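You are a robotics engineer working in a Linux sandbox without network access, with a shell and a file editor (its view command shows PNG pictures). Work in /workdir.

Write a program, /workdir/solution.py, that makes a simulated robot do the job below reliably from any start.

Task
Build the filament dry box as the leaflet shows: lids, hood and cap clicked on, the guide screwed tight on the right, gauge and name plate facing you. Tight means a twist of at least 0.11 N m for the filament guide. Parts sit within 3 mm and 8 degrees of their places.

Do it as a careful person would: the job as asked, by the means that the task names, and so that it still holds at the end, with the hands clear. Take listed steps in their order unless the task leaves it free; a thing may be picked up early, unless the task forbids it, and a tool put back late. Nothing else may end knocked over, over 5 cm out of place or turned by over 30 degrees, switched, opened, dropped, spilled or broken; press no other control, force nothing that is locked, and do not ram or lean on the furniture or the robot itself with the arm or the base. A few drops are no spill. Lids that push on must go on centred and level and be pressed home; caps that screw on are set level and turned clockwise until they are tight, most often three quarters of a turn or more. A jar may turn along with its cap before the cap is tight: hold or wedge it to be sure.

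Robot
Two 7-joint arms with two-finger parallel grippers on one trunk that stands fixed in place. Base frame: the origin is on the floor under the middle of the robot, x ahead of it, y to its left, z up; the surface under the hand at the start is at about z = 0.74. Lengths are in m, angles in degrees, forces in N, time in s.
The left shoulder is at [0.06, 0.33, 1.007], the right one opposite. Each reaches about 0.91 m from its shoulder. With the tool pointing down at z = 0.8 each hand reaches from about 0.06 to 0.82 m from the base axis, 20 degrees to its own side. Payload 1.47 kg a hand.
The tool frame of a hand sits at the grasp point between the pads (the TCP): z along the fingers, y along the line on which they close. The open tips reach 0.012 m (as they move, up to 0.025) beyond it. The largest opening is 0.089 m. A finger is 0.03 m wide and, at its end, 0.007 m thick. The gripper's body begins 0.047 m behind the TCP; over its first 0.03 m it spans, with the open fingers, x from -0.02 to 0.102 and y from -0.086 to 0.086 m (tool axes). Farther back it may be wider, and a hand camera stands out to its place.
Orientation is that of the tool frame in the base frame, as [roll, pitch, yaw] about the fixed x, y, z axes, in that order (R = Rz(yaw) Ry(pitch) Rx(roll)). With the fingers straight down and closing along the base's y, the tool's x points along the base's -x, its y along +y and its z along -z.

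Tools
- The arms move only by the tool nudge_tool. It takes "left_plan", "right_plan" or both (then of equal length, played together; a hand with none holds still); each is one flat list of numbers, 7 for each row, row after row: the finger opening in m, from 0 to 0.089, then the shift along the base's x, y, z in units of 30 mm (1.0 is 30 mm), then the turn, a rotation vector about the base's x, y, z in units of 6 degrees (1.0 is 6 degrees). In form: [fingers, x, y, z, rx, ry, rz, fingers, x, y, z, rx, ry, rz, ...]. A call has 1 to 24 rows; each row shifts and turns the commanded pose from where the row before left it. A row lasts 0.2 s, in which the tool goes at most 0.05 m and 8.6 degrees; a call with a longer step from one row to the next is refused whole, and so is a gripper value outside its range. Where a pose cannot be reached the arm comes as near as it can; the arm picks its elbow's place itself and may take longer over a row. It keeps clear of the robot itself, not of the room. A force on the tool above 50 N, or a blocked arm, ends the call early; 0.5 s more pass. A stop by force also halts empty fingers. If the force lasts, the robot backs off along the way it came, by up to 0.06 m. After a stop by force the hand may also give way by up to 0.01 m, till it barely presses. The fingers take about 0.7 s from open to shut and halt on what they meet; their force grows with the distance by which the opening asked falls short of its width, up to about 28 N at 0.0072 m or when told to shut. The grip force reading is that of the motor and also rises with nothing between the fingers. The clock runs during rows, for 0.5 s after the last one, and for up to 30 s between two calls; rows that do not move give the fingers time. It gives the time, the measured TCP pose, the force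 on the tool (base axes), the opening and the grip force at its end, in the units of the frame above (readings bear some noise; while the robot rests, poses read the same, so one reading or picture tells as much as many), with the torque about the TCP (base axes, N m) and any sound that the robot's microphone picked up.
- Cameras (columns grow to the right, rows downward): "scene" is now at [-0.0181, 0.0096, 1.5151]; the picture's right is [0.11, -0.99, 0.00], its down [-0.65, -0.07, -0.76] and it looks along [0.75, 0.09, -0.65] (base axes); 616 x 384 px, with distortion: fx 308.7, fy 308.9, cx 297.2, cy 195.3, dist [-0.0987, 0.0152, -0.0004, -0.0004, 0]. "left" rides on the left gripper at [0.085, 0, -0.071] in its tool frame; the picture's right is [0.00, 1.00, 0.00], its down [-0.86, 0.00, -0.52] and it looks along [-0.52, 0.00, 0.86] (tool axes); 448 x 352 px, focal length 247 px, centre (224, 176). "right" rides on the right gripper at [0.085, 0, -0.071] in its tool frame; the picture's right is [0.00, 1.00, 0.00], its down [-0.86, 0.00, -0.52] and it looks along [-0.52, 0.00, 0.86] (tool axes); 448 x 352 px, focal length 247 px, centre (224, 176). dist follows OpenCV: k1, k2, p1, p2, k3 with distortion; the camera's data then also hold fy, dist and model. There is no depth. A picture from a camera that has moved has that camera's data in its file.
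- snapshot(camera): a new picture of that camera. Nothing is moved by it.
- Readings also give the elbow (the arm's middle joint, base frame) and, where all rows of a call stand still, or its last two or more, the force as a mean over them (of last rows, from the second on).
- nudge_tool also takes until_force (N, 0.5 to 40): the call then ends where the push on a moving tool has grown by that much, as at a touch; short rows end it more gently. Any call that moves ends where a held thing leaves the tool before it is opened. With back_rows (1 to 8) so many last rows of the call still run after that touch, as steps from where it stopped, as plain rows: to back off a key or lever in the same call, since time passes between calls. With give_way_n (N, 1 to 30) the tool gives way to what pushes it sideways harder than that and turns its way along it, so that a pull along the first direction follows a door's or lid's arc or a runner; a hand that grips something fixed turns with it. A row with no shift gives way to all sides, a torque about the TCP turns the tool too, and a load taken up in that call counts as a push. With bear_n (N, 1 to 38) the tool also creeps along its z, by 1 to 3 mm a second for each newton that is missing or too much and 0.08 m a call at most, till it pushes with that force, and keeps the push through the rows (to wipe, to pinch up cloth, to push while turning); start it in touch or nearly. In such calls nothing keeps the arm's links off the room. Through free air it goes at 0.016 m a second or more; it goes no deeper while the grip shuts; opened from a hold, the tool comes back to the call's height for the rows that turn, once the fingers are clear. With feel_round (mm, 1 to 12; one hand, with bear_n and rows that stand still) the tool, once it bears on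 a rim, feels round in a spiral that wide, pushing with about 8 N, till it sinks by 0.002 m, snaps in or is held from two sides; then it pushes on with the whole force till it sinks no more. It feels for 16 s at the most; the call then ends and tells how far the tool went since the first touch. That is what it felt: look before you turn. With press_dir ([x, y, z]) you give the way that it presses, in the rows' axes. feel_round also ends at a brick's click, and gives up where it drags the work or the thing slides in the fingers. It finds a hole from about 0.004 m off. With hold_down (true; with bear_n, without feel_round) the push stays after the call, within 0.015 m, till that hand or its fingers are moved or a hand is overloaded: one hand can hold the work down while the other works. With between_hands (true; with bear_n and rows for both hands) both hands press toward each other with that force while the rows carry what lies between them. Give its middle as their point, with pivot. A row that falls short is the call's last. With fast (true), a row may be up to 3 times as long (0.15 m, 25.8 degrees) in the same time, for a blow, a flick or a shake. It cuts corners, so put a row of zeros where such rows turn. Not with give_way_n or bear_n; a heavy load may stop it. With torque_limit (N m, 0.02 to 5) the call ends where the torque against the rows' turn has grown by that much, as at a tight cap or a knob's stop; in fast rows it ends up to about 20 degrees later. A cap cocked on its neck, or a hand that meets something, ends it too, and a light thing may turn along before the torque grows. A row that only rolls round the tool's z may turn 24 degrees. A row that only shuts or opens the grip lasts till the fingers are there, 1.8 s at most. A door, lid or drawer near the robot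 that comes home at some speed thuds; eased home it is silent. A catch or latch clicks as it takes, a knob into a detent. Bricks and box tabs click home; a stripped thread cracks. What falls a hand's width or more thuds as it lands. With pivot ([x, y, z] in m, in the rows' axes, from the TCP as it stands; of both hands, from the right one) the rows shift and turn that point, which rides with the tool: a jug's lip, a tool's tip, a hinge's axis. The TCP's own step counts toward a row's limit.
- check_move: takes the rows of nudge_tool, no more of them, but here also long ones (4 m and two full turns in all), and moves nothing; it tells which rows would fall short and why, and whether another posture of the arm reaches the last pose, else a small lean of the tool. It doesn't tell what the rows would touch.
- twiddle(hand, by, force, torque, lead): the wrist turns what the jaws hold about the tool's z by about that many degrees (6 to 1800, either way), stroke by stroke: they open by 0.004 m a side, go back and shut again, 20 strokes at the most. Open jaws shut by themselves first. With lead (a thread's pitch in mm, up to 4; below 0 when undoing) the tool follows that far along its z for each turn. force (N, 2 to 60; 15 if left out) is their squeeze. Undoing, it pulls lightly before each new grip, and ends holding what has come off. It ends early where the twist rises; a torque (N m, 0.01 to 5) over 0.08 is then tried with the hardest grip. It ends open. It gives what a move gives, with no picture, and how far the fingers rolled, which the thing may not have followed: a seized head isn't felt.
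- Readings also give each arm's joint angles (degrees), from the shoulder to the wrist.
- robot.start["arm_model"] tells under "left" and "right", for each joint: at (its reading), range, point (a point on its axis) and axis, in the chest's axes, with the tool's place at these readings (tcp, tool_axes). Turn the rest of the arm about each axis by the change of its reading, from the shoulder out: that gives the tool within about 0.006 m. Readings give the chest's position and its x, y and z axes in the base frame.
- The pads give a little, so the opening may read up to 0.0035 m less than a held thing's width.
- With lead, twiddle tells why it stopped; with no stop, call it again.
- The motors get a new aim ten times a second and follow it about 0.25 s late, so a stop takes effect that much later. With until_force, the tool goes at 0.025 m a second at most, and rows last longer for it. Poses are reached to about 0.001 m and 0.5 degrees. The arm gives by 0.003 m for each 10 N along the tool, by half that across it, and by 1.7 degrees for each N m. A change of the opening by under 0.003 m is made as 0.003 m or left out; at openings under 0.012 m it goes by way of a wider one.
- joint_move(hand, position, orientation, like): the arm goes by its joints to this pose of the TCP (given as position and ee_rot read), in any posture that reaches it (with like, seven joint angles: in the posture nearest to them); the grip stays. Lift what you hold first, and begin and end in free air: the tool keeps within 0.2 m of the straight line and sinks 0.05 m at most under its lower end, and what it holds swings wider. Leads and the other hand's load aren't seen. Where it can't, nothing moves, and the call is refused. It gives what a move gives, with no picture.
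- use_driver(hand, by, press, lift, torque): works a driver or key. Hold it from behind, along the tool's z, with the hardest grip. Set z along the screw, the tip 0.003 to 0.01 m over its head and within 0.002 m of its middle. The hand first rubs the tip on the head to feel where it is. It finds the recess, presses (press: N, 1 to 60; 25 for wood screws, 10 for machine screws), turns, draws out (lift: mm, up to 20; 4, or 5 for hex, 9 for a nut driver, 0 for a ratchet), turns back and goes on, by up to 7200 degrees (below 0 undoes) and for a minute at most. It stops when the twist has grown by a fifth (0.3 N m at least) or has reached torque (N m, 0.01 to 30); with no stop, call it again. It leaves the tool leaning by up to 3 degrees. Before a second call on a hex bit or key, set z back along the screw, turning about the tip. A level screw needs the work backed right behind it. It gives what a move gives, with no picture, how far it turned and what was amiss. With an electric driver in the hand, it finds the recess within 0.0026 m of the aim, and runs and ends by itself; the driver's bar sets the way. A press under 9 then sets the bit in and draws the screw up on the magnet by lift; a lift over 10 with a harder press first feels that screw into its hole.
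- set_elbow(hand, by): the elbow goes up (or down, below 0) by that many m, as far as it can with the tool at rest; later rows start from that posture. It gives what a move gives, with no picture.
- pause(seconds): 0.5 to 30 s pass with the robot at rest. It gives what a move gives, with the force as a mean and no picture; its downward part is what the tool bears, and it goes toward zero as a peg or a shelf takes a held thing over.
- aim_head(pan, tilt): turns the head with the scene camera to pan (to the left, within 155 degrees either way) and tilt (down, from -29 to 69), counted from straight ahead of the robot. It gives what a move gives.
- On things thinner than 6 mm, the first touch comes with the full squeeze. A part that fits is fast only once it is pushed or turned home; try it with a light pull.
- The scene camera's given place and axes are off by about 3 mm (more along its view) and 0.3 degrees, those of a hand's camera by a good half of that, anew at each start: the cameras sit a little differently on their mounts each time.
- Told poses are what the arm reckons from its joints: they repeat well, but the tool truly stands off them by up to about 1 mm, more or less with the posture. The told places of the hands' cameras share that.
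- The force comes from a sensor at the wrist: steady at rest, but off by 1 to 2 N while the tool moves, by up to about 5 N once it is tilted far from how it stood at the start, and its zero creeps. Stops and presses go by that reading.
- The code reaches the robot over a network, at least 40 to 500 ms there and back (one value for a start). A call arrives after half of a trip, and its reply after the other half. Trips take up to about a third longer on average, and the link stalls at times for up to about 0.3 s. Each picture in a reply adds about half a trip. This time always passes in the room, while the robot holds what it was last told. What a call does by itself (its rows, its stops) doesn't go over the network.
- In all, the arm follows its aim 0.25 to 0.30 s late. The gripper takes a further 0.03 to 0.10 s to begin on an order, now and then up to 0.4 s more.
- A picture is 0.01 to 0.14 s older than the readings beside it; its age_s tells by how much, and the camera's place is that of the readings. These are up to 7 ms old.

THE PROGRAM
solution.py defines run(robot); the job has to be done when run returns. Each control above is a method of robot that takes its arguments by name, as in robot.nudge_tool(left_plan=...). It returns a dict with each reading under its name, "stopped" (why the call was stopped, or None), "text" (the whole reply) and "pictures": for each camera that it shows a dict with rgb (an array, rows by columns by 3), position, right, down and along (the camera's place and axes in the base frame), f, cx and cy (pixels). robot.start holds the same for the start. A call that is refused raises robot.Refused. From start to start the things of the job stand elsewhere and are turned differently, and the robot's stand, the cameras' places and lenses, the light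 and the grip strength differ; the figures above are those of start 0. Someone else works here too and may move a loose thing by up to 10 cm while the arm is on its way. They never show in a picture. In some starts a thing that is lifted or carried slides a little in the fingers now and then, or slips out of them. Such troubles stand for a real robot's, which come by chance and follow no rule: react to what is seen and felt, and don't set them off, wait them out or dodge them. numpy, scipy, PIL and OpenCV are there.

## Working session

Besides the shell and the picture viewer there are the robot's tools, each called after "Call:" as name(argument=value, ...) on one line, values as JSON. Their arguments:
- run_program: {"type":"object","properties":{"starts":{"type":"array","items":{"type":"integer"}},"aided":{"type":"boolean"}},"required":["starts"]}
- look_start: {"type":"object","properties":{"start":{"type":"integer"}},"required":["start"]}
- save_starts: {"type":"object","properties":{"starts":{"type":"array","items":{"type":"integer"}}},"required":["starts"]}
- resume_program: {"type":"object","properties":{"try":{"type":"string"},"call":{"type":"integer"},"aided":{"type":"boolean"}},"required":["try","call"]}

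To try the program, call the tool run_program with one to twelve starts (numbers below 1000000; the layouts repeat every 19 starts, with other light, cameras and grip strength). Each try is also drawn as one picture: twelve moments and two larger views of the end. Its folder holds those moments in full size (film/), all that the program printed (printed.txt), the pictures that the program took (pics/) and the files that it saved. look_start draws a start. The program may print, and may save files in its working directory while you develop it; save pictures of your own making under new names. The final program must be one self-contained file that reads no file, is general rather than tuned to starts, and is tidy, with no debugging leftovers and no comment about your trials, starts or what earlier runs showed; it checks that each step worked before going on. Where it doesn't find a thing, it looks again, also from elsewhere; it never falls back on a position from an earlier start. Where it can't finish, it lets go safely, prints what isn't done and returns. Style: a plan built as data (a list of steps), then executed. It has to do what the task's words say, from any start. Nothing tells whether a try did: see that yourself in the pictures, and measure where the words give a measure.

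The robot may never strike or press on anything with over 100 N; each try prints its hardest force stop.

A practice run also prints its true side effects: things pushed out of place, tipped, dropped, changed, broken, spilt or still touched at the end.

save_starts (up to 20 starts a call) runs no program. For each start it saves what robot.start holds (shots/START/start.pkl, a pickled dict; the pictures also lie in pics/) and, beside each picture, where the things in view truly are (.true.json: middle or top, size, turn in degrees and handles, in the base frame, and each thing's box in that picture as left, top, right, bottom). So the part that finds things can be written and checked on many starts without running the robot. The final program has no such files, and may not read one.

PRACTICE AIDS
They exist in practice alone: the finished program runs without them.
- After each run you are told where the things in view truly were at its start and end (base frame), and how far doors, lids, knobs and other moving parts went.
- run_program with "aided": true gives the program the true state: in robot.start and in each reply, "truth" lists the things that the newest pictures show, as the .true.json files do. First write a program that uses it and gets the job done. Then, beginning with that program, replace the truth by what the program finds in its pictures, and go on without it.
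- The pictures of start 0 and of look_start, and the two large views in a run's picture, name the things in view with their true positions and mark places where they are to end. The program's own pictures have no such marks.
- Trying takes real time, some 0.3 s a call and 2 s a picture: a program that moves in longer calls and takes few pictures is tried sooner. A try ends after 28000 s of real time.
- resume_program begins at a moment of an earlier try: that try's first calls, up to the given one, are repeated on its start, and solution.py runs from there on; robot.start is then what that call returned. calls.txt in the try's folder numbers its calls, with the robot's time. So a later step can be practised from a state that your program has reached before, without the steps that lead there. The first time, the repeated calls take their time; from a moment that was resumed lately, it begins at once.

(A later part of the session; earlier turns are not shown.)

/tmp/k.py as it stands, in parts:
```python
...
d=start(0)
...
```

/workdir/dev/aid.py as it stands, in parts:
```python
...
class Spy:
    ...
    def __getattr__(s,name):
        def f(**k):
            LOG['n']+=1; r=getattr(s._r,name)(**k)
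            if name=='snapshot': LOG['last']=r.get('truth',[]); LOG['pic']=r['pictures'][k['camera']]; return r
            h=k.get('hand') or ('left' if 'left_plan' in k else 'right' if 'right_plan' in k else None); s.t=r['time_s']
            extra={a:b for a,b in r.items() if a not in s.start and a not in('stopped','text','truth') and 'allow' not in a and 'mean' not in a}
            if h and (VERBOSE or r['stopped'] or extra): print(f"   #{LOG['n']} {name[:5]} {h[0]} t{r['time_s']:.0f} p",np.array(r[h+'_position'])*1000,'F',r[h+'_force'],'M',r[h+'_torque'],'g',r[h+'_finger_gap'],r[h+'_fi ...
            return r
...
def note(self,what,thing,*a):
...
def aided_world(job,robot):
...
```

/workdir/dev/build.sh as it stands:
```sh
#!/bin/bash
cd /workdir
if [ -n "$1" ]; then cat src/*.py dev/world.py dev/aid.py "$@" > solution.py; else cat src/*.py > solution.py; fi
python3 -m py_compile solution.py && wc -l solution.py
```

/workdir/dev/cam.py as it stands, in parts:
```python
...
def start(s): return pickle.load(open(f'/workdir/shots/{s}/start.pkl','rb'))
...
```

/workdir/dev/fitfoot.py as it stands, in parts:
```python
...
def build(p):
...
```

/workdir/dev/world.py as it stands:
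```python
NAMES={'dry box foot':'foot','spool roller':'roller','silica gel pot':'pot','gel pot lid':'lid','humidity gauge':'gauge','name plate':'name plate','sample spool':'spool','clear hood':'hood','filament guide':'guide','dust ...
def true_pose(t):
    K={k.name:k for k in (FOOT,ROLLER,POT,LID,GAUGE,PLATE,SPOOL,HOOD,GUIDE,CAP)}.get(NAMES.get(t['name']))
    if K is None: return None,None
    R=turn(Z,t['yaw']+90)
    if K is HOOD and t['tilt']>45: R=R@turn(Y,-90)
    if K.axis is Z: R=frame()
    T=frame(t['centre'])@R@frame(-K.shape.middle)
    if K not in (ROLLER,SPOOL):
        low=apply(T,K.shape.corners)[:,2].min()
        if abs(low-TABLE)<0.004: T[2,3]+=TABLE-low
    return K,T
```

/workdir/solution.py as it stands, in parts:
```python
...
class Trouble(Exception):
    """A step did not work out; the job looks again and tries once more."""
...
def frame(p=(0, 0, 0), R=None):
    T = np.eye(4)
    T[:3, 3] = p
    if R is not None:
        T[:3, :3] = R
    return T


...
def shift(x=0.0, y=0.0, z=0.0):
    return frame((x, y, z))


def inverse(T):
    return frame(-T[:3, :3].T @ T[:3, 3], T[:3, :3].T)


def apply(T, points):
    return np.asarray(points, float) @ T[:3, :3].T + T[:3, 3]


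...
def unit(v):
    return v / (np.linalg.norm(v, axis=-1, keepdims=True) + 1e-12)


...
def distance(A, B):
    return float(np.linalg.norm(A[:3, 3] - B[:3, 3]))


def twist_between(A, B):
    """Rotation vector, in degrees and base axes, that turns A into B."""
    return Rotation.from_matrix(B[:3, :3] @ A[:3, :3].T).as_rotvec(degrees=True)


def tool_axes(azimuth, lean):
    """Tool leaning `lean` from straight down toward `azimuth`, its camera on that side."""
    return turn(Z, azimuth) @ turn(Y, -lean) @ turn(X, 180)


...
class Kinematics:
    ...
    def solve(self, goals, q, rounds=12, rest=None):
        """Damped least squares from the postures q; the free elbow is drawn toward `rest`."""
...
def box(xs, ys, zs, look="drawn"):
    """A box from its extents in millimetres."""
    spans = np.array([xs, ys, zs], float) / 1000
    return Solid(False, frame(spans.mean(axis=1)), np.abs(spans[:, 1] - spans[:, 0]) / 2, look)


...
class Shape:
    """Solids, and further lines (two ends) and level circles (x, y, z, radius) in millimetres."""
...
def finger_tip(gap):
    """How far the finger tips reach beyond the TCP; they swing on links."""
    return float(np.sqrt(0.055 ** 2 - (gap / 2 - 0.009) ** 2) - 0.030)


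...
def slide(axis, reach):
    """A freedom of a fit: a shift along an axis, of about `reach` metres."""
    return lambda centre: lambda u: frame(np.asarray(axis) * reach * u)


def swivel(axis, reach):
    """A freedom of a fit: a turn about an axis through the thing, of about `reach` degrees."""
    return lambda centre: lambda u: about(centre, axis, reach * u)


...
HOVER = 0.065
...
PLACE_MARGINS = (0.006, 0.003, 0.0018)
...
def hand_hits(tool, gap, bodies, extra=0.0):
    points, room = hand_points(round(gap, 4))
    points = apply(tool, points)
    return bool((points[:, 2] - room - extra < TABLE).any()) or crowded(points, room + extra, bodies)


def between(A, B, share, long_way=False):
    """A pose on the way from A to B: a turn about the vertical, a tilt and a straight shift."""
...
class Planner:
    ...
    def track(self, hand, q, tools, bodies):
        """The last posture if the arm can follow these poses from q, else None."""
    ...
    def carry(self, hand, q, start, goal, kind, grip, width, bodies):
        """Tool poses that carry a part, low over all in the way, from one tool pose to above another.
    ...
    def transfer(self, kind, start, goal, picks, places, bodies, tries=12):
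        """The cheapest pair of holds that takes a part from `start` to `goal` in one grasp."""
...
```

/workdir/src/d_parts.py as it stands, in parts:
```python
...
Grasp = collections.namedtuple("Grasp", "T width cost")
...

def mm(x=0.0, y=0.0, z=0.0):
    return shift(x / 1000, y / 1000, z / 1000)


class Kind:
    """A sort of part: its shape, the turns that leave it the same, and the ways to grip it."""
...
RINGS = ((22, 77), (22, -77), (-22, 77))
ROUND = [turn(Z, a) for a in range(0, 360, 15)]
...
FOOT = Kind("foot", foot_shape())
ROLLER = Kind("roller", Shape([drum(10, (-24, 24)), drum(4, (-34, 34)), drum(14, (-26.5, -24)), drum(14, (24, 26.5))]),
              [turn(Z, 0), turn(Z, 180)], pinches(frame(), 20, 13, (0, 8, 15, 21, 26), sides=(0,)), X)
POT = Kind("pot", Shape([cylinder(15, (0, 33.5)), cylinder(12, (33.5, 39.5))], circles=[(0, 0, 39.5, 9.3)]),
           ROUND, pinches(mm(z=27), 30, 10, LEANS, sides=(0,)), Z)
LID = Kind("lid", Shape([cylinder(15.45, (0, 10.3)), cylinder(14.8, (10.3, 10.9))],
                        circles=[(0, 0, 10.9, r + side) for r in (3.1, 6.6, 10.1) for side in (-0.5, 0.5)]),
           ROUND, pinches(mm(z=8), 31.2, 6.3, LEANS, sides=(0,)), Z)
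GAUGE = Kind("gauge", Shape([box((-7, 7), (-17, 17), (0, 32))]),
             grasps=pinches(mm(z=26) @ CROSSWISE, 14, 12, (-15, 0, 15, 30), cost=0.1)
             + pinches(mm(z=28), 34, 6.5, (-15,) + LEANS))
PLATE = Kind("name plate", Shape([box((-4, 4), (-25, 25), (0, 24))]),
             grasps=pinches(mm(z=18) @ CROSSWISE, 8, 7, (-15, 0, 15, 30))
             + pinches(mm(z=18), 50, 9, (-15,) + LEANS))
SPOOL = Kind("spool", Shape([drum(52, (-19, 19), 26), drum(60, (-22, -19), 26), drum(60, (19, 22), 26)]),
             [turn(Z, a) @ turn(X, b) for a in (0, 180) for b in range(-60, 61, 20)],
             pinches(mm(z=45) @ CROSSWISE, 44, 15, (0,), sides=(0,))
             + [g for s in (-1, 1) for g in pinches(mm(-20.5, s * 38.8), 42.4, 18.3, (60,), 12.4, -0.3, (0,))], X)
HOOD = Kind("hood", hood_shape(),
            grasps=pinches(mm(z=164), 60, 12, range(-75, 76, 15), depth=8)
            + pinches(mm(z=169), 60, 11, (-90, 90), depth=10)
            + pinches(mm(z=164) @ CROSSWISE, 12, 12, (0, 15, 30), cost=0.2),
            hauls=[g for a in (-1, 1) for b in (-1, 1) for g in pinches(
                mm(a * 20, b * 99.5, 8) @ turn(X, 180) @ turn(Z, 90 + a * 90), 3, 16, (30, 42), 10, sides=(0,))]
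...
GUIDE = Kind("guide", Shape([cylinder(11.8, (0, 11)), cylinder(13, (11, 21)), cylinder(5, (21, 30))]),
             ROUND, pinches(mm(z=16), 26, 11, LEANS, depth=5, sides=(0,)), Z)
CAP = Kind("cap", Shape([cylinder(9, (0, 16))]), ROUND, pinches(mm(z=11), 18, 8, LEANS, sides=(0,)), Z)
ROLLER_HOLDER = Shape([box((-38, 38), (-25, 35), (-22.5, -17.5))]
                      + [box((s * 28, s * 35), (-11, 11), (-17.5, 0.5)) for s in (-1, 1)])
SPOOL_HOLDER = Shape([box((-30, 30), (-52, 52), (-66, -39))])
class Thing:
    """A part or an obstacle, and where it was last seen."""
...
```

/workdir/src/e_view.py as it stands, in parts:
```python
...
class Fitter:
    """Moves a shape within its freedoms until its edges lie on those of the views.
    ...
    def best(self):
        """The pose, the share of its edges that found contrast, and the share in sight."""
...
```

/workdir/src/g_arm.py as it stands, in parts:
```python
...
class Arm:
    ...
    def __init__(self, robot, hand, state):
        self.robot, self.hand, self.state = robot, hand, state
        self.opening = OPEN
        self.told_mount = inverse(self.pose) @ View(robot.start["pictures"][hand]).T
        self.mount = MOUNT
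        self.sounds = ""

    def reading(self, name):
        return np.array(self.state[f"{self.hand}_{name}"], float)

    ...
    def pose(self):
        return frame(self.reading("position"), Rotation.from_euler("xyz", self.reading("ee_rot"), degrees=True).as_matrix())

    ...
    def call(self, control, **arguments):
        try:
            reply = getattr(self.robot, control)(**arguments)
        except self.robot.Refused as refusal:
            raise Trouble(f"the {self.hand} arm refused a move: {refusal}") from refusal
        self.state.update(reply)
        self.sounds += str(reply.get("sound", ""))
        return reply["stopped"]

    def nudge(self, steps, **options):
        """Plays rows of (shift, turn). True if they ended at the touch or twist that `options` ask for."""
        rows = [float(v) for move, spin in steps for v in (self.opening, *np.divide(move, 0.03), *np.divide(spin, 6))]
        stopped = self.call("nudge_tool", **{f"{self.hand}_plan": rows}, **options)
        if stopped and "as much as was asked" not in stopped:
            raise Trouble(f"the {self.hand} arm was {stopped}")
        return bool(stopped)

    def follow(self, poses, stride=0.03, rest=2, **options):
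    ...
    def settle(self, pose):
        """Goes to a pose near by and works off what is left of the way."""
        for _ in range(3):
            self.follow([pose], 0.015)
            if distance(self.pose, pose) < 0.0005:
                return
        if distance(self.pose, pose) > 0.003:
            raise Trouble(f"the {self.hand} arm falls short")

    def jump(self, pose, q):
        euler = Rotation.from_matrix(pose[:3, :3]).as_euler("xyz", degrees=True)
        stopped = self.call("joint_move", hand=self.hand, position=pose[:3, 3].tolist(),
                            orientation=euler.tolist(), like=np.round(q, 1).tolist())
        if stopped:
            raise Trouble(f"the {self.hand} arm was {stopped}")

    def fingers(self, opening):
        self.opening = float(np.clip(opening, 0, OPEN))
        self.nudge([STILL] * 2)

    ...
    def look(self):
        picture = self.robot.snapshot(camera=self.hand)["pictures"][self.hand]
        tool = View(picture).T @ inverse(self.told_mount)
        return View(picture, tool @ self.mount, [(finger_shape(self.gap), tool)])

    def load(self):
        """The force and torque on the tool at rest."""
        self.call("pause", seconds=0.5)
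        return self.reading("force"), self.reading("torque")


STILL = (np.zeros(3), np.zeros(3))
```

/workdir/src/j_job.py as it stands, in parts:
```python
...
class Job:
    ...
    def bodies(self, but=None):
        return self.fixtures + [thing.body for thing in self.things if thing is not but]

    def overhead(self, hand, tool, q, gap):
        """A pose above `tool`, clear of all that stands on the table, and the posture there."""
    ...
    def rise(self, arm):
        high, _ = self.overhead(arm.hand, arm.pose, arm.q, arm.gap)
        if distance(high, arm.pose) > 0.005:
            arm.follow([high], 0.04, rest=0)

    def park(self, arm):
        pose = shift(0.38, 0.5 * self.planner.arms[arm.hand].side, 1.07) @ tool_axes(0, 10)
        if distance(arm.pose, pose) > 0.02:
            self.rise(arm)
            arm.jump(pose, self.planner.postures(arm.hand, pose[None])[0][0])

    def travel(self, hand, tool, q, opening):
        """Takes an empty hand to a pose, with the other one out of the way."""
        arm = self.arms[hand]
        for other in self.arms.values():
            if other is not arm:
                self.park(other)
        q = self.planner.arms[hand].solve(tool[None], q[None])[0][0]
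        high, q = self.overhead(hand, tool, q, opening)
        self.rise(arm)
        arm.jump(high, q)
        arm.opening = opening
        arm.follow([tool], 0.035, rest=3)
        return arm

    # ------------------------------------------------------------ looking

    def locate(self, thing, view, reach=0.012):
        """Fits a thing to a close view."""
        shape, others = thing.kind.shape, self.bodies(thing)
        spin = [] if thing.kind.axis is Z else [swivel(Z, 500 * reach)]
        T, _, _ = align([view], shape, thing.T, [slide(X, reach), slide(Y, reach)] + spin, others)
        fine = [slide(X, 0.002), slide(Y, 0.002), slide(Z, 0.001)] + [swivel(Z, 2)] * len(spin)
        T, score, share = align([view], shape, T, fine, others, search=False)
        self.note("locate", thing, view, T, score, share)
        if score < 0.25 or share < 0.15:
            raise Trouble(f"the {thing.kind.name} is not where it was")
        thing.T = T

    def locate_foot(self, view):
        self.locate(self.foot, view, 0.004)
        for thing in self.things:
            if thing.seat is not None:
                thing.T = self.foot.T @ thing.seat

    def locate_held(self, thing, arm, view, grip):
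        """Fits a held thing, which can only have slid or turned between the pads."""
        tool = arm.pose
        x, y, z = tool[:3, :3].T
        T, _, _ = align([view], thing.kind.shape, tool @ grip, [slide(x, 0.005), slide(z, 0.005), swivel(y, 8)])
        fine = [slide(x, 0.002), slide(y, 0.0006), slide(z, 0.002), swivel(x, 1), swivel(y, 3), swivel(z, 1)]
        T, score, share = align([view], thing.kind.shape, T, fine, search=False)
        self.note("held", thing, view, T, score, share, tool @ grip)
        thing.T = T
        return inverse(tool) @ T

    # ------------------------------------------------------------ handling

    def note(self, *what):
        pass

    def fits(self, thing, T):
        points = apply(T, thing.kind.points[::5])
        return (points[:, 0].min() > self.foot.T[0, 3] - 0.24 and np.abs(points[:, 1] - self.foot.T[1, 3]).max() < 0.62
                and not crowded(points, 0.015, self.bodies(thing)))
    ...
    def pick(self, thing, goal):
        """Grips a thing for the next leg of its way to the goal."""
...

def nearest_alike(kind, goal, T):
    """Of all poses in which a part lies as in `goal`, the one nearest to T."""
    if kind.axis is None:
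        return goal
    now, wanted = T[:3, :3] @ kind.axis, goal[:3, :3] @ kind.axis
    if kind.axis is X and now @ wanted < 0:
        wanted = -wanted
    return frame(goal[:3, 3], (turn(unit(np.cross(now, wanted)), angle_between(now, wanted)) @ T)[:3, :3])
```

```bash
cd /workdir && python3 - <<'E'
s=open('src/g_arm.py').read()
s=s.replace('''        self.sounds += str(reply.get("sound", ""))''','''        self.snaps += "snap" in str(reply.get("heard")) or "click" in str(reply.get("heard"))''').replace('self.sounds = ""','self.snaps = 0')
s=s.replace('''        for _ in range(3):
            self.follow([pose], 0.015)
            if distance(self.pose, pose) < 0.0005:
                return
''','''        for _ in range(2):
            self.follow([pose], 0.015)
            if distance(self.pose, pose) < 0.0008:
                return
''')
s=s.replace('''

STILL = (np.zeros(3), np.zeros(3))
''','''
    def push(self, depth, limit, shoulder):
        """Goes down by `depth`, or until it bears `limit` newtons or something snaps, and eases off again.

        Under load the arm bends away from its shoulder; each step makes up for that and yields sideways.
        """
        zero, snaps, floor = self.load()[0], self.snaps, self.pose[2, 3] - depth
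        if not self.follow([shift(z=-depth) @ self.pose], 0.003, until_force=3):
            return
        touch, total, step = self.pose, np.zeros(3), min(0.004, limit / 4000)
        inward = unit((shoulder - touch[:3, 3]) * [1, 1, 0])
        force = self.load()[0] - zero
        while force[2] < limit and self.pose[2, 3] > floor and self.snaps == snaps:
            down = min(step, max(0.0012, (limit - force[2]) / 1000))
            move = 0.0003 * force * [1, 1, 0] + down * (0.25 * inward * (force[2] > 2) - Z)
            self.nudge([(move, np.zeros(3))] + [STILL] * 3)
            total, force = total + move, self.reading("force") - zero
        self.nudge([((self.pose[:3, 3] - touch[:3, 3] - total) / 3, np.zeros(3))] * 3 + [STILL] * 2)


STILL = (np.zeros(3), np.zeros(3))
''')
open('src/g_arm.py','w').write(s)

s=open('src/d_parts.py').read()
s=s.replace('''def mm(x=0.0''','''def presses(height, leans=(12, 20, 30, 40, 50, 60)):
    """Poses in which the lower edge of the shut finger tips lies just over the middle of a top."""
    edge = shift(-0.015, 0, finger_tip(0))
    return [Grasp(mm(z=height + 4) @ tool_axes(0, lean) @ inverse(edge), 0.0, lean / 60) for lean in leans]


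def mm(x=0.0''')
open('src/d_parts.py','w').write(s)

s=open('src/j_job.py').read()
i,j=s.index('    def travel('),s.index('    # ------------------------------------------------------------ handling')
s=s[:i]+'''    def travel(self, hand, tool, q, opening):
        """Takes an empty hand to a pose, with the other one out of the way."""
        arm = self.arms[hand]
        for other in self.arms.values():
            if other is not arm:
                self.park(other)
        q = self.planner.arms[hand].solve(tool[None], q[None])[0][0]
        path = [between(arm.pose, tool, share) for share in np.linspace(0.1, 1, 10)]
        found = self.planner.track(hand, arm.q, path, self.bodies()) if distance(arm.pose, tool) < 0.15 else None
        if (found is None or np.abs(found - q).max() > 30
                or any(hand_hits(T, gap, self.bodies(), 0.01) for T in path for gap in (arm.gap, opening))):
            high, q = self.overhead(hand, tool, q, opening)
            self.rise(arm)
            arm.jump(high, q)
        arm.opening = opening
        arm.follow([tool], 0.035, rest=3)
        return arm

    # ------------------------------------------------------------ looking

    def locate(self, thing, view, reach=0.012, rise=0.0):
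        """Fits a thing to a close view; it may lie `reach` aside and `rise` higher or lower."""
        wide = [slide(X, reach), slide(Y, reach)] + [swivel(Z, 500 * reach)] * (thing.kind.axis is not Z)
        wide, narrow = (wide + [slide(Z, rise)], []) if rise else (wide, [slide(Z, 0.001)])
        fit = Fitter([view], thing.kind.shape, thing.T, wide, narrow, self.bodies(thing)).best()
        self.note("locate", thing, view, *fit)
        if fit.score < 0.25 or fit.share < 0.15:
            raise Trouble(f"the {thing.kind.name} is not where it was")
        thing.T = fit.T

    def locate_box(self, base, view):
        """Fits one part of the box, and moves all that is built along with it."""
        before = base.T
        self.locate(base, view, 0.005)
        for thing in self.things:
            if thing.seat is not None and thing is not base:
                thing.T = base.T @ inverse(before) @ thing.T

    def locate_held(self, thing, arm, view, grip):
        """Fits a held thing, which can only have slid or turned between the pads."""
        tool = arm.pose
        x, y, z = tool[:3, :3].T
        fit = Fitter([view], thing.kind.shape, tool @ grip, [slide(x, 0.005), slide(z, 0.005), swivel(y, 8)],
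                     [slide(y, 0.0006), swivel(x, 1), swivel(z, 1)]).best()
        self.note("held", thing, view, *fit, tool @ grip)
        thing.T = fit.T
        return inverse(tool) @ fit.T

'''+s[j:]
i,j=s.index('        arm.opening = opening\n        arm.follow([hover]'),s.index('def nearest_alike')
s=s[:i]+'''        self.grip(thing, arm, transfer.pick)
        return arm, transfer

    def grip(self, thing, arm, access):
        """Comes down on a thing from above it, looks once more and shuts the fingers."""
        hold, arm.opening, way = access
        arm.follow([frame(way * HOVER) @ hold.tool], 0.015, rest=3)
        if arm.follow([frame(way * 0.004) @ hold.tool], 0.005, until_force=5):
            raise Trouble(f"the hand met something on its way to the {thing.kind.name}")
        before = thing.centre
        self.locate(thing, arm.look(), 0.004)
        arm.settle(frame((thing.centre - before) * [1, 1, 0]) @ hold.tool)
        arm.fingers(hold.grasp.width - 0.012)
        if not arm.holds(hold.grasp.width):
            raise Trouble(f"the grip on the {thing.kind.name} failed")

    def put(self, thing, arm, transfer, step):
        """Carries a gripped thing to the end of the transfer, which is the step's seat if one is given."""
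        kind, grasp = thing.kind, transfer.pick.hold.grasp
        grip = inverse(arm.pose) @ thing.T
        grip[1, 3] -= apply(grip, grasp.T[:3, 3])[1]
        path = self.planner.carry(arm.hand, arm.q, transfer.pick.hold.tool, transfer.place.hold.tool, kind, grip,
                                  grasp.width, self.bodies(thing))
        if path is None:
            raise Trouble(f"no free way for the {kind.name}")
        arm.follow(path, 0.025, rest=3)
        for _ in range(4):
            if not arm.holds(grasp.width):
                raise Trouble(f"the {kind.name} slipped out")
            view = arm.look()
            grip = self.locate_held(thing, arm, view, grip)
            if step:
                self.locate_box(self.base_of(step), view)
            goal = nearest_alike(kind, self.seat_of(step) if step else transfer.goal, thing.T)
            above = shift(z=thing.T[2, 3] - goal[2, 3]) @ goal
            arm.settle(above @ inverse(grip))
            if distance(above, thing.T) < 0.004 and np.linalg.norm(twist_between(above, thing.T)) < 3:
                break
        arm.push(thing.T[2, 3] - goal[2, 3] + 0.003, 7, self.planner.arms[arm.hand].shoulder)
        thing.T = arm.pose @ grip
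        self.note("down", thing, arm, goal @ inverse(grip))

    def let_go(self, arm, access):
        arm.fingers(access.opening)
        arm.follow([frame(access.way * HOVER) @ arm.pose], 0.015)

    def base_of(self, step):
        return next(thing for thing in self.things if thing.kind is step.base)

    def seat_of(self, step):
        return self.foot.T @ step.seat

    def reach(self, thing, grasps, turns, fit=lambda hold: 0.0):
        """Brings a hand over a thing that is to stay where it is, and looks at it from there."""
        poses = [thing.T @ S for S in turns]
        holds = sum(self.planner.holds(Kind(thing.kind.name, thing.kind.shape), poses, grasps), [])
        holds.sort(key=lambda hold: hold.cost + np.abs(hold.q - self.arms[hold.hand].q).max() / 100)
        for hold in holds:
            access = self.planner.access(hold, thing.body, self.bodies(thing), PLACE_MARGINS)
            if access and fit(hold):
                arm = self.travel(hold.hand, frame(access.way * HOVER) @ hold.tool, hold.q, 0.06)
                before = thing.centre
                self.locate(thing, arm.look(), 0.004)
                return arm, access._replace(hold=hold._replace(tool=frame(thing.centre - before) @ hold.tool))
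        raise Trouble(f"no hand gets at the {thing.kind.name}")

    def click(self, thing):
        """Presses a part home with the shut finger tips."""
        arm, (hold, _, way) = self.reach(thing, presses(thing.kind.shape.high[2] * 1000), ROUND, lambda hold: True)
        arm.fingers(0.0)
        arm.follow([frame(way * HOVER) @ hold.tool, frame(way * 0.004) @ hold.tool], 0.012)
        arm.settle(hold.tool)
        snaps = arm.snaps
        arm.push(0.016, 44, self.planner.arms[arm.hand].shoulder)
        self.note("pressed", thing, (arm.pose[:3, 3] - hold.tool[:3, 3]) * 1000, arm.snaps - snaps)
        arm.follow([frame(way * HOVER) @ arm.pose], 0.02)


'''+s[j:]
open('src/j_job.py','w').write(s)

s=open('dev/aid.py').read()
s=s.replace("""and 'allow' not in a and 'mean' not in a}""","""and 'allow' not in a and 'mean' not in a and not a.startswith('stopped')}""")
s=s.replace("(r['stopped'] or '')[-60:]","('STOP' if 'as much as was asked' in r['stopped'] else r['stopped'][:150]) if r['stopped'] else ''")
s+='''
KINDS_BY={k.name:k for k in (FOOT,ROLLER,POT,LID,GAUGE,PLATE,SPOOL,HOOD,GUIDE,CAP)}
def save_state(job,robot,k):
    st={a:b for a,b in robot.start.items() if a!='truth'}; st['pictures']={c:{**p,'rgb':p['rgb'][:4,:4]} for c,p in st['pictures'].items()}
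    fx=[('R' if sh is ROLLER_HOLDER else 'S' if sh is SPOOL_HOLDER else 'L',T) for sh,T in job.fixtures]
    pickle.dump(dict(start=st,k=k,n=LOG['n'],things=[(t.kind.name,t.T,t.seat) for t in job.things],fx=fx,arms={h:(a.mount,a.opening) for h,a in job.arms.items()}),open(f'state_{LOG["n"]:03d}.pkl','wb'))
def begin(robot):
    robot=Spy(robot)
    if 'STATE' not in globals():
        job=Job(robot); aided_world(job,robot); job.foot.seat=frame(); return robot,job,0
    import base64; d=pickle.loads(base64.b64decode(STATE)); now=robot.start; robot.start=d['start']; LOG['n']=d['n']
    job=Job(robot); job.arms['left'].state.update(now)
    for n,T,seat in d['things']: job.things.append(Thing(KINDS_BY[n],T)); job.things[-1].seat=seat
    job.foot=[t for t in job.things if t.kind is FOOT][0]
    job.fixtures=[(dict(R=ROLLER_HOLDER,S=SPOOL_HOLDER,L=Shape([box((260,400),(-200,300),(0,280))]))[a],T) for a,T in d['fx']]
    for h,(m,o) in d['arms'].items(): job.arms[h].mount,job.arms[h].opening=m,o
    return robot,job,d['k']
'''
open('dev/aid.py','w').write(s)
E
cat > dev/res.sh <<'E'
#!/bin/bash
# res.sh main state.pkl
cd /workdir; dev/build.sh $1; echo "STATE='$(base64 -w0 $2)'" >> solution.py
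E
chmod +x dev/res.sh
cat > dev/main4.py <<'E'
VERBOSE=True
Step=collections.namedtuple('Step','kind base seat finish')
SEQ=[Step(ROLLER,FOOT,mm(0,y,27),'') for y in (34,-34)]+[Step(POT,FOOT,mm(x,y,10),'') for x,y in RINGS]+[Step(LID,FOOT,mm(x,y,44),'click') for x,y in RINGS]+[Step(GAUGE,FOOT,mm(-26,-75,10),''),Step(PLATE,FOOT,mm(-65.8,0,9),''),Step(SPOOL,FOOT,mm(0,0,88),''),Step(HOOD,FOOT,mm(0,0,10),'click'),Step(GUIDE,HOOD,mm(0,-72,161.5),'screw')]
def run(robot):
    robot,job,k0=begin(robot)
    for k,step in list(enumerate(SEQ))[k0:]:
        t=min((t for t in job.things if t.kind is step.kind and t.seat is None),key=lambda t:distance(t.T,job.seat_of(step)))
        while t.seat is None:
            job.arms['left'].load(); save_state(job,robot,k); print('==',t.kind.name,LOG['n'],robot.t)
            arm,tr=job.pick(t,job.seat_of(step)); final=distance(tr.goal,job.seat_of(step))<.01
            if any(tr.pick.hold.grasp is g for g in t.kind.hauls):
                G=tr.pick.hold.grasp.T; arm.follow([between(t.T,tr.goal,s)@G for s in np.linspace(.1,1,10)],.012); t.T=arm.pose@inverse(G)
            else: job.put(t,arm,tr,step if final else None)
            job.let_go(arm,tr.place)
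            v=arm.look()
            if final: job.locate_box(job.base_of(step),v); t.seat=step.seat
            job.locate(t,v,.004,.004); print('   result',(inverse(job.foot.T)@t.T)[:3,3]*1000)
        if step.finish=='click': job.click(t)
    job.arms['left'].load(); save_state(job,robot,len(SEQ))
E
dev/build.sh dev/main4.py
```

```text
1260 solution.py
```

Call:
run_program(starts=[0], aided=true)

```text
start 0: the program crashed; ended at 16 s after 10 calls; force stops 0; side effects: none; picture: runs/010_start0/film.png
truly, at the start (base frame, m): spool roller middle [0.478, 0.131, 0.763], turned -95.0 degrees; spool roller middle [0.473, 0.061, 0.763], turned -95.0 degrees; silica gel pot middle [0.621, 0.263, 0.76], turned 141.0 degrees; silica gel pot middle [0.621, 0.355, 0.76], turned 167.0 degrees; silica gel pot middle [0.776, -0.012, 0.76], turned 50.0 degrees; humidity gauge middle [0.479, -0.017, 0.756], turned 158.0 degrees; name plate middle [0.471, -0.158, 0.752], turned 4.0 degrees; sample spool middle [0.73, 0.197, 0.806], turned -74.0 degrees; gel pot lid middle [0.514, 0.253, 0.745], turned -49.0 degrees; gel pot lid middle [0.514, 0.312, 0.745], turned -88.0 degrees; gel pot lid middle [0.484, 0.386, 0.745], turned -168.0 degrees; clear hood middle [0.72, -0.271, 0.789], turned 43.0 degrees; filament guide middle [0.47, -0.269, 0.755], turned -162.0 degrees; dust cap middle [0.521, -0.264, 0.748], turned -90.0 degrees; roller holder middle [0.476, 0.097, 0.751], turned -95.0 degrees; dry box foot middle [0.65, 0.0, 0.756], turned -90.0 degrees
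truly, at the end (base frame, m): spool roller middle [0.478, 0.131, 0.763], turned -95.0 degrees; spool roller middle [0.473, 0.061, 0.763], turned -95.0 degrees; silica gel pot middle [0.621, 0.263, 0.76], turned 141.0 degrees; silica gel pot middle [0.621, 0.355, 0.76], turned 167.0 degrees; silica gel pot middle [0.776, -0.012, 0.76], turned 50.0 degrees; humidity gauge middle [0.479, -0.017, 0.756], turned 158.0 degrees; name plate middle [0.471, -0.158, 0.752], turned 4.0 degrees; sample spool middle [0.73, 0.197, 0.806], turned -74.0 degrees; gel pot lid middle [0.514, 0.253, 0.745], turned -49.0 degrees; gel pot lid middle [0.514, 0.312, 0.745], turned -88.0 degrees; gel pot lid middle [0.484, 0.386, 0.745], turned -168.0 degrees; clear hood middle [0.72, -0.271, 0.789], turned 43.0 degrees; filament guide middle [0.47, -0.269, 0.755], turned -162.0 degrees; dust cap middle [0.521, -0.264, 0.748], turned -90.0 degrees; roller holder middle [0.476, 0.097, 0.751], turned -95.0 degrees; dry box foot middle [0.65, 0.0, 0.756], turned -90.0 degrees
   #1 joint r t3 p [ 379.8 -500.6 1070.1] F [0.0, 0.2, 0.0] M [-0.03, 0.0, 0.0] g 0.0887 0.1 q [-27 -30  -3 130   4  71 -31]  
   #2 joint l t6 p [ 524.   470.3 1019.6] F [0.1, -0.1, 0.3] M [0.0, 0.05, 0.01] g 0.0887 0.1 q [-13 -17  -6 137  16  31 -31]  
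   #3 nudge l t8 p [ 524.1  470.5 1020.4] F [-0.3, 0.0, 0.3] M [-0.01, 0.0, 0.01] g 0.0887 0.1 q [-13 -17  -6 137  16  32 -31]  
   #5 joint l t10 p [ 723.7  270.9 1019.7] F [-0.1, 0.2, 0.4] M [-0.03, 0.03, 0.0] g 0.0887 0.1 q [  6  16  -1 100  -5  33   9]  
   #6 nudge l t12 p [ 724.   269.  1019.7] F [0.2, 0.1, 0.3] M [-0.01, 0.07, 0.01] g 0.0887 0.0 q [  7  16  -1 100  -5  33   9]  
   #8 joint l t14 p [ 544.2  129.9 1020. ] F [0.1, 0.4, -0.2] M [-0.06, 0.03, -0.01] g 0.0887 0.1 q [ 20  -9   6 129 -22  34  41]  
   #9 nudge l t16 p [ 544.3  129.8 1020.2] F [-0.1, -0.1, 0.3] M [0.02, 0.02, 0.02] g 0.0887 0.1 q [ 20  -9   6 129 -22  34  41]  
Traceback (most recent call last):
  File "solution.py", line 1246, in run
    robot,job,k0=begin(robot)
                 ~~~~~^^^^^^^
  File "solution.py", line 1234, in begin
    job=Job(robot); aided_world(job,robot); job.foot.seat=frame(); return robot,job,0
                    ~~~~~~~~~~~^^^^^^^^^^^
  File "solution.py", line 1219, in aided_world
    T,q,_=align(views,finger_outline(arm.gap),frame(),[slide(a,.005) for a in MOUNT[:3,:3].T]); arm.mount=inverse(T)@MOUNT; print('mount',h,T[:3,3]*1000,q)
          ^^^^^
NameError: name 'align' is not defined
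```

```bash
cd /workdir && sed -i 's/T,q,_=align(views,finger_outline(arm.gap),frame(),\[slide(a,.005) for a in MOUNT\[:3,:3\].T\])/T,q,_=Fitter(views,finger_outline(arm.gap),frame(),[slide(a,.005) for a in MOUNT[:3,:3].T]).best()/' dev/aid.py && cat >> dev/aid.py <<'E'
def quiet(f):
    import sys,io,traceback
    def g(robot):
        out=sys.stdout; sys.stdout=open('log.txt','w',buffering=1)
        try: f(robot)
        except Exception: traceback.print_exc(file=sys.stdout); print(traceback.format_exc()[-400:],file=out)
        finally: sys.stdout=out
    return g
E
echo "run=quiet(run)" >> dev/main4.py; dev/build.sh dev/main4.py; python3 -m pyflakes solution.py 2>&1 | head
```

```text
1269 solution.py
python3.13: No module named pyflakes
```

Call:
run_program(starts=[0], aided=true)

```text
start 0: the program ran to its end; ended at 600 s after 372 calls; force stops 0; side effects: drybox hood is still touched; picture: runs/011_start0/film.png
truly, at the start (base frame, m): spool roller middle [0.478, 0.131, 0.763], turned -95.0 degrees; spool roller middle [0.473, 0.061, 0.763], turned -95.0 degrees; silica gel pot middle [0.621, 0.263, 0.76], turned 141.0 degrees; silica gel pot middle [0.621, 0.355, 0.76], turned 167.0 degrees; silica gel pot middle [0.776, -0.012, 0.76], turned 50.0 degrees; humidity gauge middle [0.479, -0.017, 0.756], turned 158.0 degrees; name plate middle [0.471, -0.158, 0.752], turned 4.0 degrees; sample spool middle [0.73, 0.197, 0.806], turned -74.0 degrees; gel pot lid middle [0.514, 0.253, 0.745], turned -49.0 degrees; gel pot lid middle [0.514, 0.312, 0.745], turned -88.0 degrees; gel pot lid middle [0.484, 0.386, 0.745], turned -168.0 degrees; clear hood middle [0.72, -0.271, 0.789], turned 43.0 degrees; filament guide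 middle [0.47, -0.269, 0.755], turned -162.0 degrees; dust cap middle [0.521, -0.264, 0.748], turned -90.0 degrees; roller holder middle [0.476, 0.097, 0.751], turned -95.0 degrees; dry box foot middle [0.65, 0.0, 0.756], turned -90.0 degrees
truly, at the end (base frame, m): spool roller middle [0.661, -0.034, 0.767], turned -90.0 degrees; spool roller middle [0.66, 0.034, 0.767], turned -90.0 degrees; silica gel pot middle [0.682, -0.077, 0.77], turned 112.0 degrees; silica gel pot middle [0.638, 0.077, 0.77], turned 137.0 degrees; silica gel pot middle [0.688, 0.074, 0.77], turned 57.0 degrees; humidity gauge middle [0.634, -0.076, 0.785], turned -90.0 degrees; name plate middle [0.594, 0.0, 0.762], turned -90.0 degrees; sample spool middle [0.661, 0.0, 0.827], turned -90.0 degrees; gel pot lid middle [0.664, 0.08, 0.772], turned -83.0 degrees; gel pot lid middle [0.635, -0.075, 0.763], turned -44.0 degrees; gel pot lid middle [0.638, 0.077, 0.79], turned 162.0 degrees; clear hood middle [0.662, 0.0, 0.906], turned -90.0 degrees; filament guide middle [0.47, -0.269, 0.755], turned -162.0 degrees; dust cap middle [0.521, -0.264, 0.748], turned -90.0 degrees; dry box foot middle [0.65, 0.0, 0.756], turned -90.0 degrees; spool holder middle [0.73, 0.197, 0.753], turned -74.0 degrees
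e "solution.py", line 1106, in put
    self.locate_box(self.base_of(step), view)
    ~~~~~~~~~~~~~~~^^^^^^^^^^^^^^^^^^^^^^^^^^
  File "solution.py", line 1019, in locate_box
    self.locate(base, view, 0.005)
    ~~~~~~~~~~~^^^^^^^^^^^^^^^^^^^
  File "solution.py", line 1013, in locate
    raise Trouble(f"the {thing.kind.name} is not where it was")
<run_path>.Trouble: the foot is not where it was
```

```bash
cd /workdir/runs/011_start0 && grep -v '^   #' log.txt | grep -v "locate foot" | sed -n '20,200p' | cut -c1-150
```

```text
   result [  1.35 -33.51  24.5 ]
== pot 62 97.3
 #62 plan pot r4 lean 30 open 0.054/0.036 q [ 21  57   3  74   3  20 -10] to [680.66  76.61 749.5 ]
 #64 locate pot moved [-0.73 -0.19 -0.1 ] [0. 0. 0.] s0.67/1.00 est-true [-0.73 -0.19 -0.35] tilt 0
 #64 plan pot r4 lean 30 open 0.054/0.036 q [ 21  56   3  74   3  20 -10] to [680.66  76.61 749.5 ]
 #67 locate pot moved [-0.02  0.29  0.11] [0. 0. 0.] s0.74/1.00 est-true [-0.75  0.11 -0.24] tilt 0
 #71 held pot moved [ 1.86  0.95 -0.  ] [-1.86  3.15 -0.06] s0.35/0.82 est-true [ 5.23 -3.08 -0.8 ] tilt 1
 #73 held pot moved [ 1.52  0.69 -0.47] [ 0.05 -0.15 -0.02] s0.39/0.85 est-true [ 6.64 -2.54 -1.04] tilt 4
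 #82 down pot tool-goal [0.44 0.41 7.94] in foot [22.23 77.62 17.88]
 #85 locate pot moved [-4.07 -2.4   0.65] [0. 0. 0.] s0.45/1.00 est-true [-9.4   1.46  8.45] tilt 71
   result [18.07 75.79 18.06]
== pot 86 130.9
 #86 plan pot l2 lean 15 open 0.054/0.036 q [  9  25  -2 122  -3  18  10] to [681.12 -77.25 750.64]
 #91 locate pot moved [ 1.22 -0.51  0.16] [0. 0. 0.] s0.69/1.00 est-true [ 1.22 -0.51 -0.09] tilt 0
 #91 plan pot l2 lean 15 open 0.054/0.036 q [  9  25  -2 122  -3  18  10] to [681.12 -77.25 750.64]
 #94 locate pot moved [-0.36  0.54  0.07] [0. 0. 0.] s0.71/1.00 est-true [ 0.86  0.03 -0.03] tilt 0
 #99 held pot moved [0.42 0.33 0.57] [0.01 0.04 0.01] s0.73/0.82 est-true [ 1.12 -0.    0.45] tilt 0
 #111 down pot tool-goal [-0.96  0.09  0.49] in foot [ 21.04 -77.    10.49]
 #114 locate pot moved [ 0.27 -0.31  0.09] [0. 0. 0.] s0.76/1.00 est-true [ 1.2  -1.11  0.73] tilt 0
   result [ 21.92 -77.08  10.81]
== pot 115 178.0
 #115 plan pot l2 lean 15 open 0.054/0.042 q [ -3  25   1 123   1  17  -4] to [639.42  75.97 750.18]
 #119 locate pot moved [ 1.53 -0.53  0.19] [0. 0. 0.] s0.69/1.00 est-true [ 1.53 -0.53 -0.06] tilt 0
 #119 plan pot l2 lean 15 open 0.054/0.042 q [ -3  25   1 122   1  18  -4] to [639.42  75.97 750.18]
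 #122 locate pot moved [-0.24  0.33 -0.01] [0. 0. 0.] s0.76/1.00 est-true [ 1.29 -0.2  -0.07] tilt 0
 #126 held pot moved [0.33 0.17 0.24] [-0.37  0.16  0.  ] s0.72/0.81 est-true [ 1.36  0.36 -0.11] tilt 0
 #138 down pot tool-goal [-0.08 -0.03 -0.72] in foot [-22.3   76.83   9.26]
 #141 locate pot moved [ 0.07 -0.5   1.31] [0. 0. 0.] s0.76/0.89 est-true [ 1.32 -1.15  1.47] tilt 0
   result [-22.04  76.61  10.22]
== lid 142 220.9
 #142 plan lid r3 lean 22 open 0.055/0.043 q [ 50  53   3  78   3  27 -12] to [683.26  76.18 785.49]
 #147 locate lid moved [-1.06  0.27  0.06] [0. 0. 0.] s0.72/1.00 est-true [-1.06  0.27  0.51] tilt 0
 #147 plan lid r3 lean 22 open 0.055/0.043 q [ 50  53   3  78   3  27 -11] to [683.26  76.18 785.49]
 #150 locate lid moved [-0.1   0.25 -0.1 ] [0. 0. 0.] s0.70/1.00 est-true [-1.16  0.52  0.41] tilt 0
 #154 held lid moved [3.9  2.58 1.95] [-0.31  0.44  0.07] s0.39/0.87 est-true [4.82 0.65 1.66] tilt 0
 #156 held lid moved [ 0.31  0.16 -0.07] [ 1.34 -2.42 -0.01] s0.39/0.87 est-true [4.68 1.01 1.78] tilt 0
 #166 down lid tool-goal [-1.56 -0.36  3.59] in foot [20.55 76.58 47.62]
 #169 locate lid moved [ 2.42  1.96 -0.58] [0. 0. 0.] s0.33/0.91 est-true [20.38  0.64 20.21] tilt 72
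   result [23.31 78.72 46.95]
 #171 locate lid moved [ 1.87  1.72 -0.02] [0. 0. 0.] s0.38/0.85 est-true [22.26  2.35 20.19] tilt 72
 #176 pressed lid [  0.24  -0.38 -16.08] 0
== lid 178 277.1
 #178 plan lid r3 lean 22 open 0.055/0.043 q [54 65  1 56  2 37 -7] to [680.77 -77.08 784.81]
 #182 locate lid moved [-0.59 -0.77  0.06] [0. 0. 0.] s0.72/1.00 est-true [-0.59 -0.77  0.51] tilt 0
 #182 plan lid r3 lean 22 open 0.055/0.043 q [54 65  1 57  2 37 -7] to [680.77 -77.08 784.81]
 #185 locate lid moved [-0.04  0.46 -0.19] [0. 0. 0.] s0.72/1.00 est-true [-0.63 -0.32  0.32] tilt 0
 #190 held lid moved [3.64 1.07 1.11] [-0.45  1.69  0.01] s0.38/0.87 est-true [ 3.74 -0.78  1.25] tilt 0
 #192 held lid moved [0.82 0.29 1.78] [ 0.01 -0.06  0.  ] s0.43/0.87 est-true [ 5.01 -0.52  2.71] tilt 2
 #201 down lid tool-goal [ 1.04 -0.03  8.97] in foot [ 23.03 -76.95  52.97]
 #204 locate lid moved [ 0.24 -0.21 -1.19] [0. 0. 0.] s0.35/1.00 est-true [48.35 -3.83 33.02] tilt 180
   result [ 23.3  -77.23  52.11]
 #206 locate lid moved [ 3.41  0.65 -0.1 ] [0. 0. 0.] s0.43/1.00 est-true [51.75 -3.18 32.92] tilt 180
 #211 pressed lid [  0.12  -0.4  -16.4 ] 0
== lid 213 330.6
 #213 plan lid l0 lean 0 open 0.055/0.043 q [ -7  14   0 138   0  28   7] to [637.29  76.48 783.46]
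 #218 locate lid moved [ 1.56  0.08 -0.09] [0. 0. 0.] s0.73/1.00 est-true [1.56 0.08 0.36] tilt 0
 #218 plan lid l0 lean 0 open 0.055/0.043 q [ -8  14   0 138   0  28  -7] to [637.29  76.48 783.46]
 #221 locate lid moved [-0.47  0.07 -0.19] [0. 0. 0.] s0.72/1.00 est-true [1.09 0.15 0.17] tilt 0
 #225 held lid moved [ 0.48  0.4  -0.19] [-0.69 -0.95  0.  ] s0.75/0.85 est-true [ 1.52 -0.04 -0.63] tilt 0
 #234 down lid tool-goal [ 0.57 -0.14  0.27] in foot [-21.38  76.7   44.26]
 #237 locate lid moved [-0.59 -0.38  0.05] [0. 0. 0.] s0.78/1.00 est-true [ 1.45 -0.22 -0.66] tilt 0
   result [-21.97  76.62  44.03]
 #239 locate lid moved [-0.08 -0.11  0.14] [0. 0. 0.] s0.76/1.00 est-true [ 1.37 -0.33 -0.52] tilt 0
 #251 pressed lid [ 0.16 -0.38 -4.62] 1
== gauge 253 393.5
 #253 plan gauge l11 lean 15 open 0.058/0.046 q [ 27  27   9 115  18  37 -92] to [635.5  -75.88 750.85]
 #257 locate gauge moved [ 0.49 -0.86  0.09] [0.   0.   0.07] s0.77/1.00 est-true [ 0.49 -0.86  0.09] tilt 0 yaw 0.1
 #257 plan gauge l11 lean 15 open 0.058/0.046 q [ 27  27   9 114  18  37 -92] to [635.5  -75.88 750.85]
 #260 locate gauge moved [-0.01  0.19 -0.  ] [0.   0.   0.05] s0.69/1.00 est-true [ 0.48 -0.67  0.08] tilt 0 yaw 0.1
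 #265 held gauge moved [1.11 0.08 0.81] [-0.05  0.33 -0.12] s0.83/0.67 est-true [ 2.09 -0.49  0.63] tilt 0 yaw 0.3
 #274 down gauge tool-goal [ 0.65 -0.67 19.95] in foot [-25.37 -75.64  29.94]
 #277 locate gauge moved [-0.2  -0.34  0.87] [ 0.   -0.   -0.02] s0.96/1.00 est-true [ 1.93 -0.71  1.89] tilt 0 yaw -0.2
   result [-25.41 -75.48  30.61]
== name plate 278 432.8
 #278 plan name plate l6 lean 15 open 0.032/0.020 q [ 60  40  -8  95 -12  38  68] to [595.56  -1.21 749.27]
 #282 locate name plate moved [ 1.14 -0.17  0.09] [ 0.    0.   -0.52] s0.88/1.00 est-true [ 1.14 -0.17  0.09] tilt 0 yaw -0.5
 #282 plan name plate l6 lean 15 open 0.032/0.020 q [ 60  40  -8  95 -12  37  67] to [595.56  -1.21 749.27]
 #285 locate name plate moved [ 0.2   0.44 -0.1 ] [0.   0.   0.07] s0.82/1.00 est-true [ 1.33  0.27 -0.02] tilt 0 yaw -0.4
 #290 held name plate moved [ 0.44  1.44 -0.04] [-0.02 -0.01  0.53] s0.73/0.49 est-true [ 0.91 -0.12  0.04] tilt 0 yaw 0.7
 #298 down name plate tool-goal [-0.61  0.42  5.95] in foot [-66.5    0.4   14.95]
 #301 locate name plate moved [ 0.66 -1.3   0.52] [-0.   -0.    0.38] s0.88/1.00 est-true [ 0.8  -1.73  5.56] tilt 0 yaw 0.1
   result [-65.96  -0.86  15.52]
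== spool 302 469.8
 #302 plan spool l0 lean 60 open 0.068/0.056 q [-7 46 -2 87 73 66 53] to [660.74  -0.73 828.03]
 #306 locate spool moved [ 0.58 -0.09 -0.24] [0.   0.   0.29] s0.71/0.75 est-true [ 0.58 -0.09 -0.24] tilt 90 yaw 0.3
 #306 plan spool l0 lean 60 open 0.068/0.056 q [-7 46 -2 87 73 65 53] to [660.74  -0.73 828.03]
 #309 locate spool moved [-0.58 -0.01 -0.14] [ 0.    0.   -0.01] s0.75/0.72 est-true [ 0.   -0.1  -0.38] tilt 90 yaw 0.3
 #314 held spool moved [0.13 0.28 0.17] [ 0.09 -0.01 -0.12] s0.73/0.93 est-true [ 0.72  0.89 -0.45] tilt 90 yaw 0.1
 #322 down spool tool-goal [ 0.47  0.4  -1.06] in foot [ 0.48  0.27 87.18]
 #325 locate spool moved [ 0.54 -0.18 -0.05] [ 0.   -0.    0.13] s0.70/0.76 est-true [0.64 0.18 0.14] tilt 90 yaw 0.3
   result [ 0.77  0.04 86.93]
== hood 326 507.5
 #326 plan hood r38 lean 60 open 0.027/0.027 q [ 33  24 -10 127 -88  51 -35] to [ 649.52 -185.64  789.  ]
 #331 locate hood moved [0.73 0.25 1.72] [0.   0.   0.35] s0.78/0.77 est-true [1.11 0.61 1.72] tilt 90 yaw 0.3
 #331 plan hood r38 lean 60 open 0.027/0.027 q [ 33  24 -10 127 -88  51 -35] to [ 650.11 -185.09  790.72]
 #334 locate hood moved [-0.99  0.28  0.07] [ 0.    0.   -0.15] s0.77/0.49 est-true [-0.04  0.74  1.79] tilt 90 yaw 0.2
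 #340 locate hood moved [-0.22  3.5   2.37] [-0.   -0.   -0.16] s0.62/0.72 est-true [-1.06  2.97  2.46] tilt 90 yaw -0.7
   result [ -12.32 -180.83   52.01]
== hood 341 539.8
 #341 plan hood r19 lean 45 open 0.084/0.072 q [-24  56  11  69  32  78  54] to [ 650. -250.  740.]
 #345 locate hood moved [-1.73  1.03 -1.86] [-0.    0.    0.77] s0.66/0.85 est-true [-1.65  4.15  0.6 ] tilt 90 yaw 0.1
 #345 plan hood r19 lean 45 open 0.084/0.072 q [-24  57  11  68  32  79  54] to [ 650. -250.  740.]
 #348 locate hood moved [ 0.36 -0.11  0.22] [-0.   -0.   -0.04] s0.70/0.69 est-true [-1.36  4.03  0.82] tilt 90 yaw 0.0
 #354 held hood moved [ 0.15 -0.94  1.17] [-0.41 -0.13  0.01] s0.61/0.62 est-true [-0.34  0.44 -2.46] tilt 1 yaw -0.7
 #357 down hood tool-goal [ 0.24  0.03 -1.8 ] in foot [ -11.9  -250.09   -2.  ]
 #360 locate hood moved [-0.16 -0.54 -0.6 ] [ 0.   -0.   -0.06] s0.71/0.84 est-true [-1.24  0.48 -2.4 ] tilt 0 yaw -0.2
   result [ -12.07 -250.63   -2.61]
== hood 361 577.4
 #361 plan hood r6 lean 15 open 0.084/0.072 q [ -2  26   5  92  14  62 -94] to [660.87   0.13 750.2 ]
 #364 locate hood moved [ 1.03 -0.84  0.29] [-0.  -0.   0.2] s0.71/0.95 est-true [-0.22 -0.36 -2.11] tilt 0 yaw 0.0
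 #364 plan hood r6 lean 15 open 0.084/0.072 q [ -2  27   5  91  14  62 -94] to [660.87   0.13 750.2 ]
 #367 locate hood moved [-0.27  0.24  0.25] [ 0.   -0.   -0.11] s0.66/0.94 est-true [-0.49 -0.11 -1.86] tilt 0 yaw -0.1
 #372 held hood moved [-0.34 -1.15 -0.04] [-0.53 -0.19  0.12] s0.69/0.92 est-true [-1.56 -0.34 -1.62] tilt 0 yaw 0.1
Traceback (most recent call last):
  File "solution.py", line 1246, in g
    try: f(robot)
         ~^^^^^^^
  File "solution.py", line 1262, in run
    else: job.put(t,arm,tr,step if final else None)
          ~~~~~~~^^^^^^^^^^^^^^^^^^^^^^^^^^^^^^^^^^
  File "solution.py", line 1106, in put
    self.locate_box(self.base_of(step), view)
    ~~~~~~~~~~~~~~~^^^^^^^^^^^^^^^^^^^^^^^^^^
  File "solution.py", line 1019, in locate_box
    self.locate(base, view, 0.005)
    ~~~~~~~~~~~^^^^^^^^^^^^^^^^^^^
  File "solution.py", line 1013, in locate
    raise Trouble(f"the {thing.kind.name} is not where it was")
<run_path>.Trouble: the foot is not where it was
```

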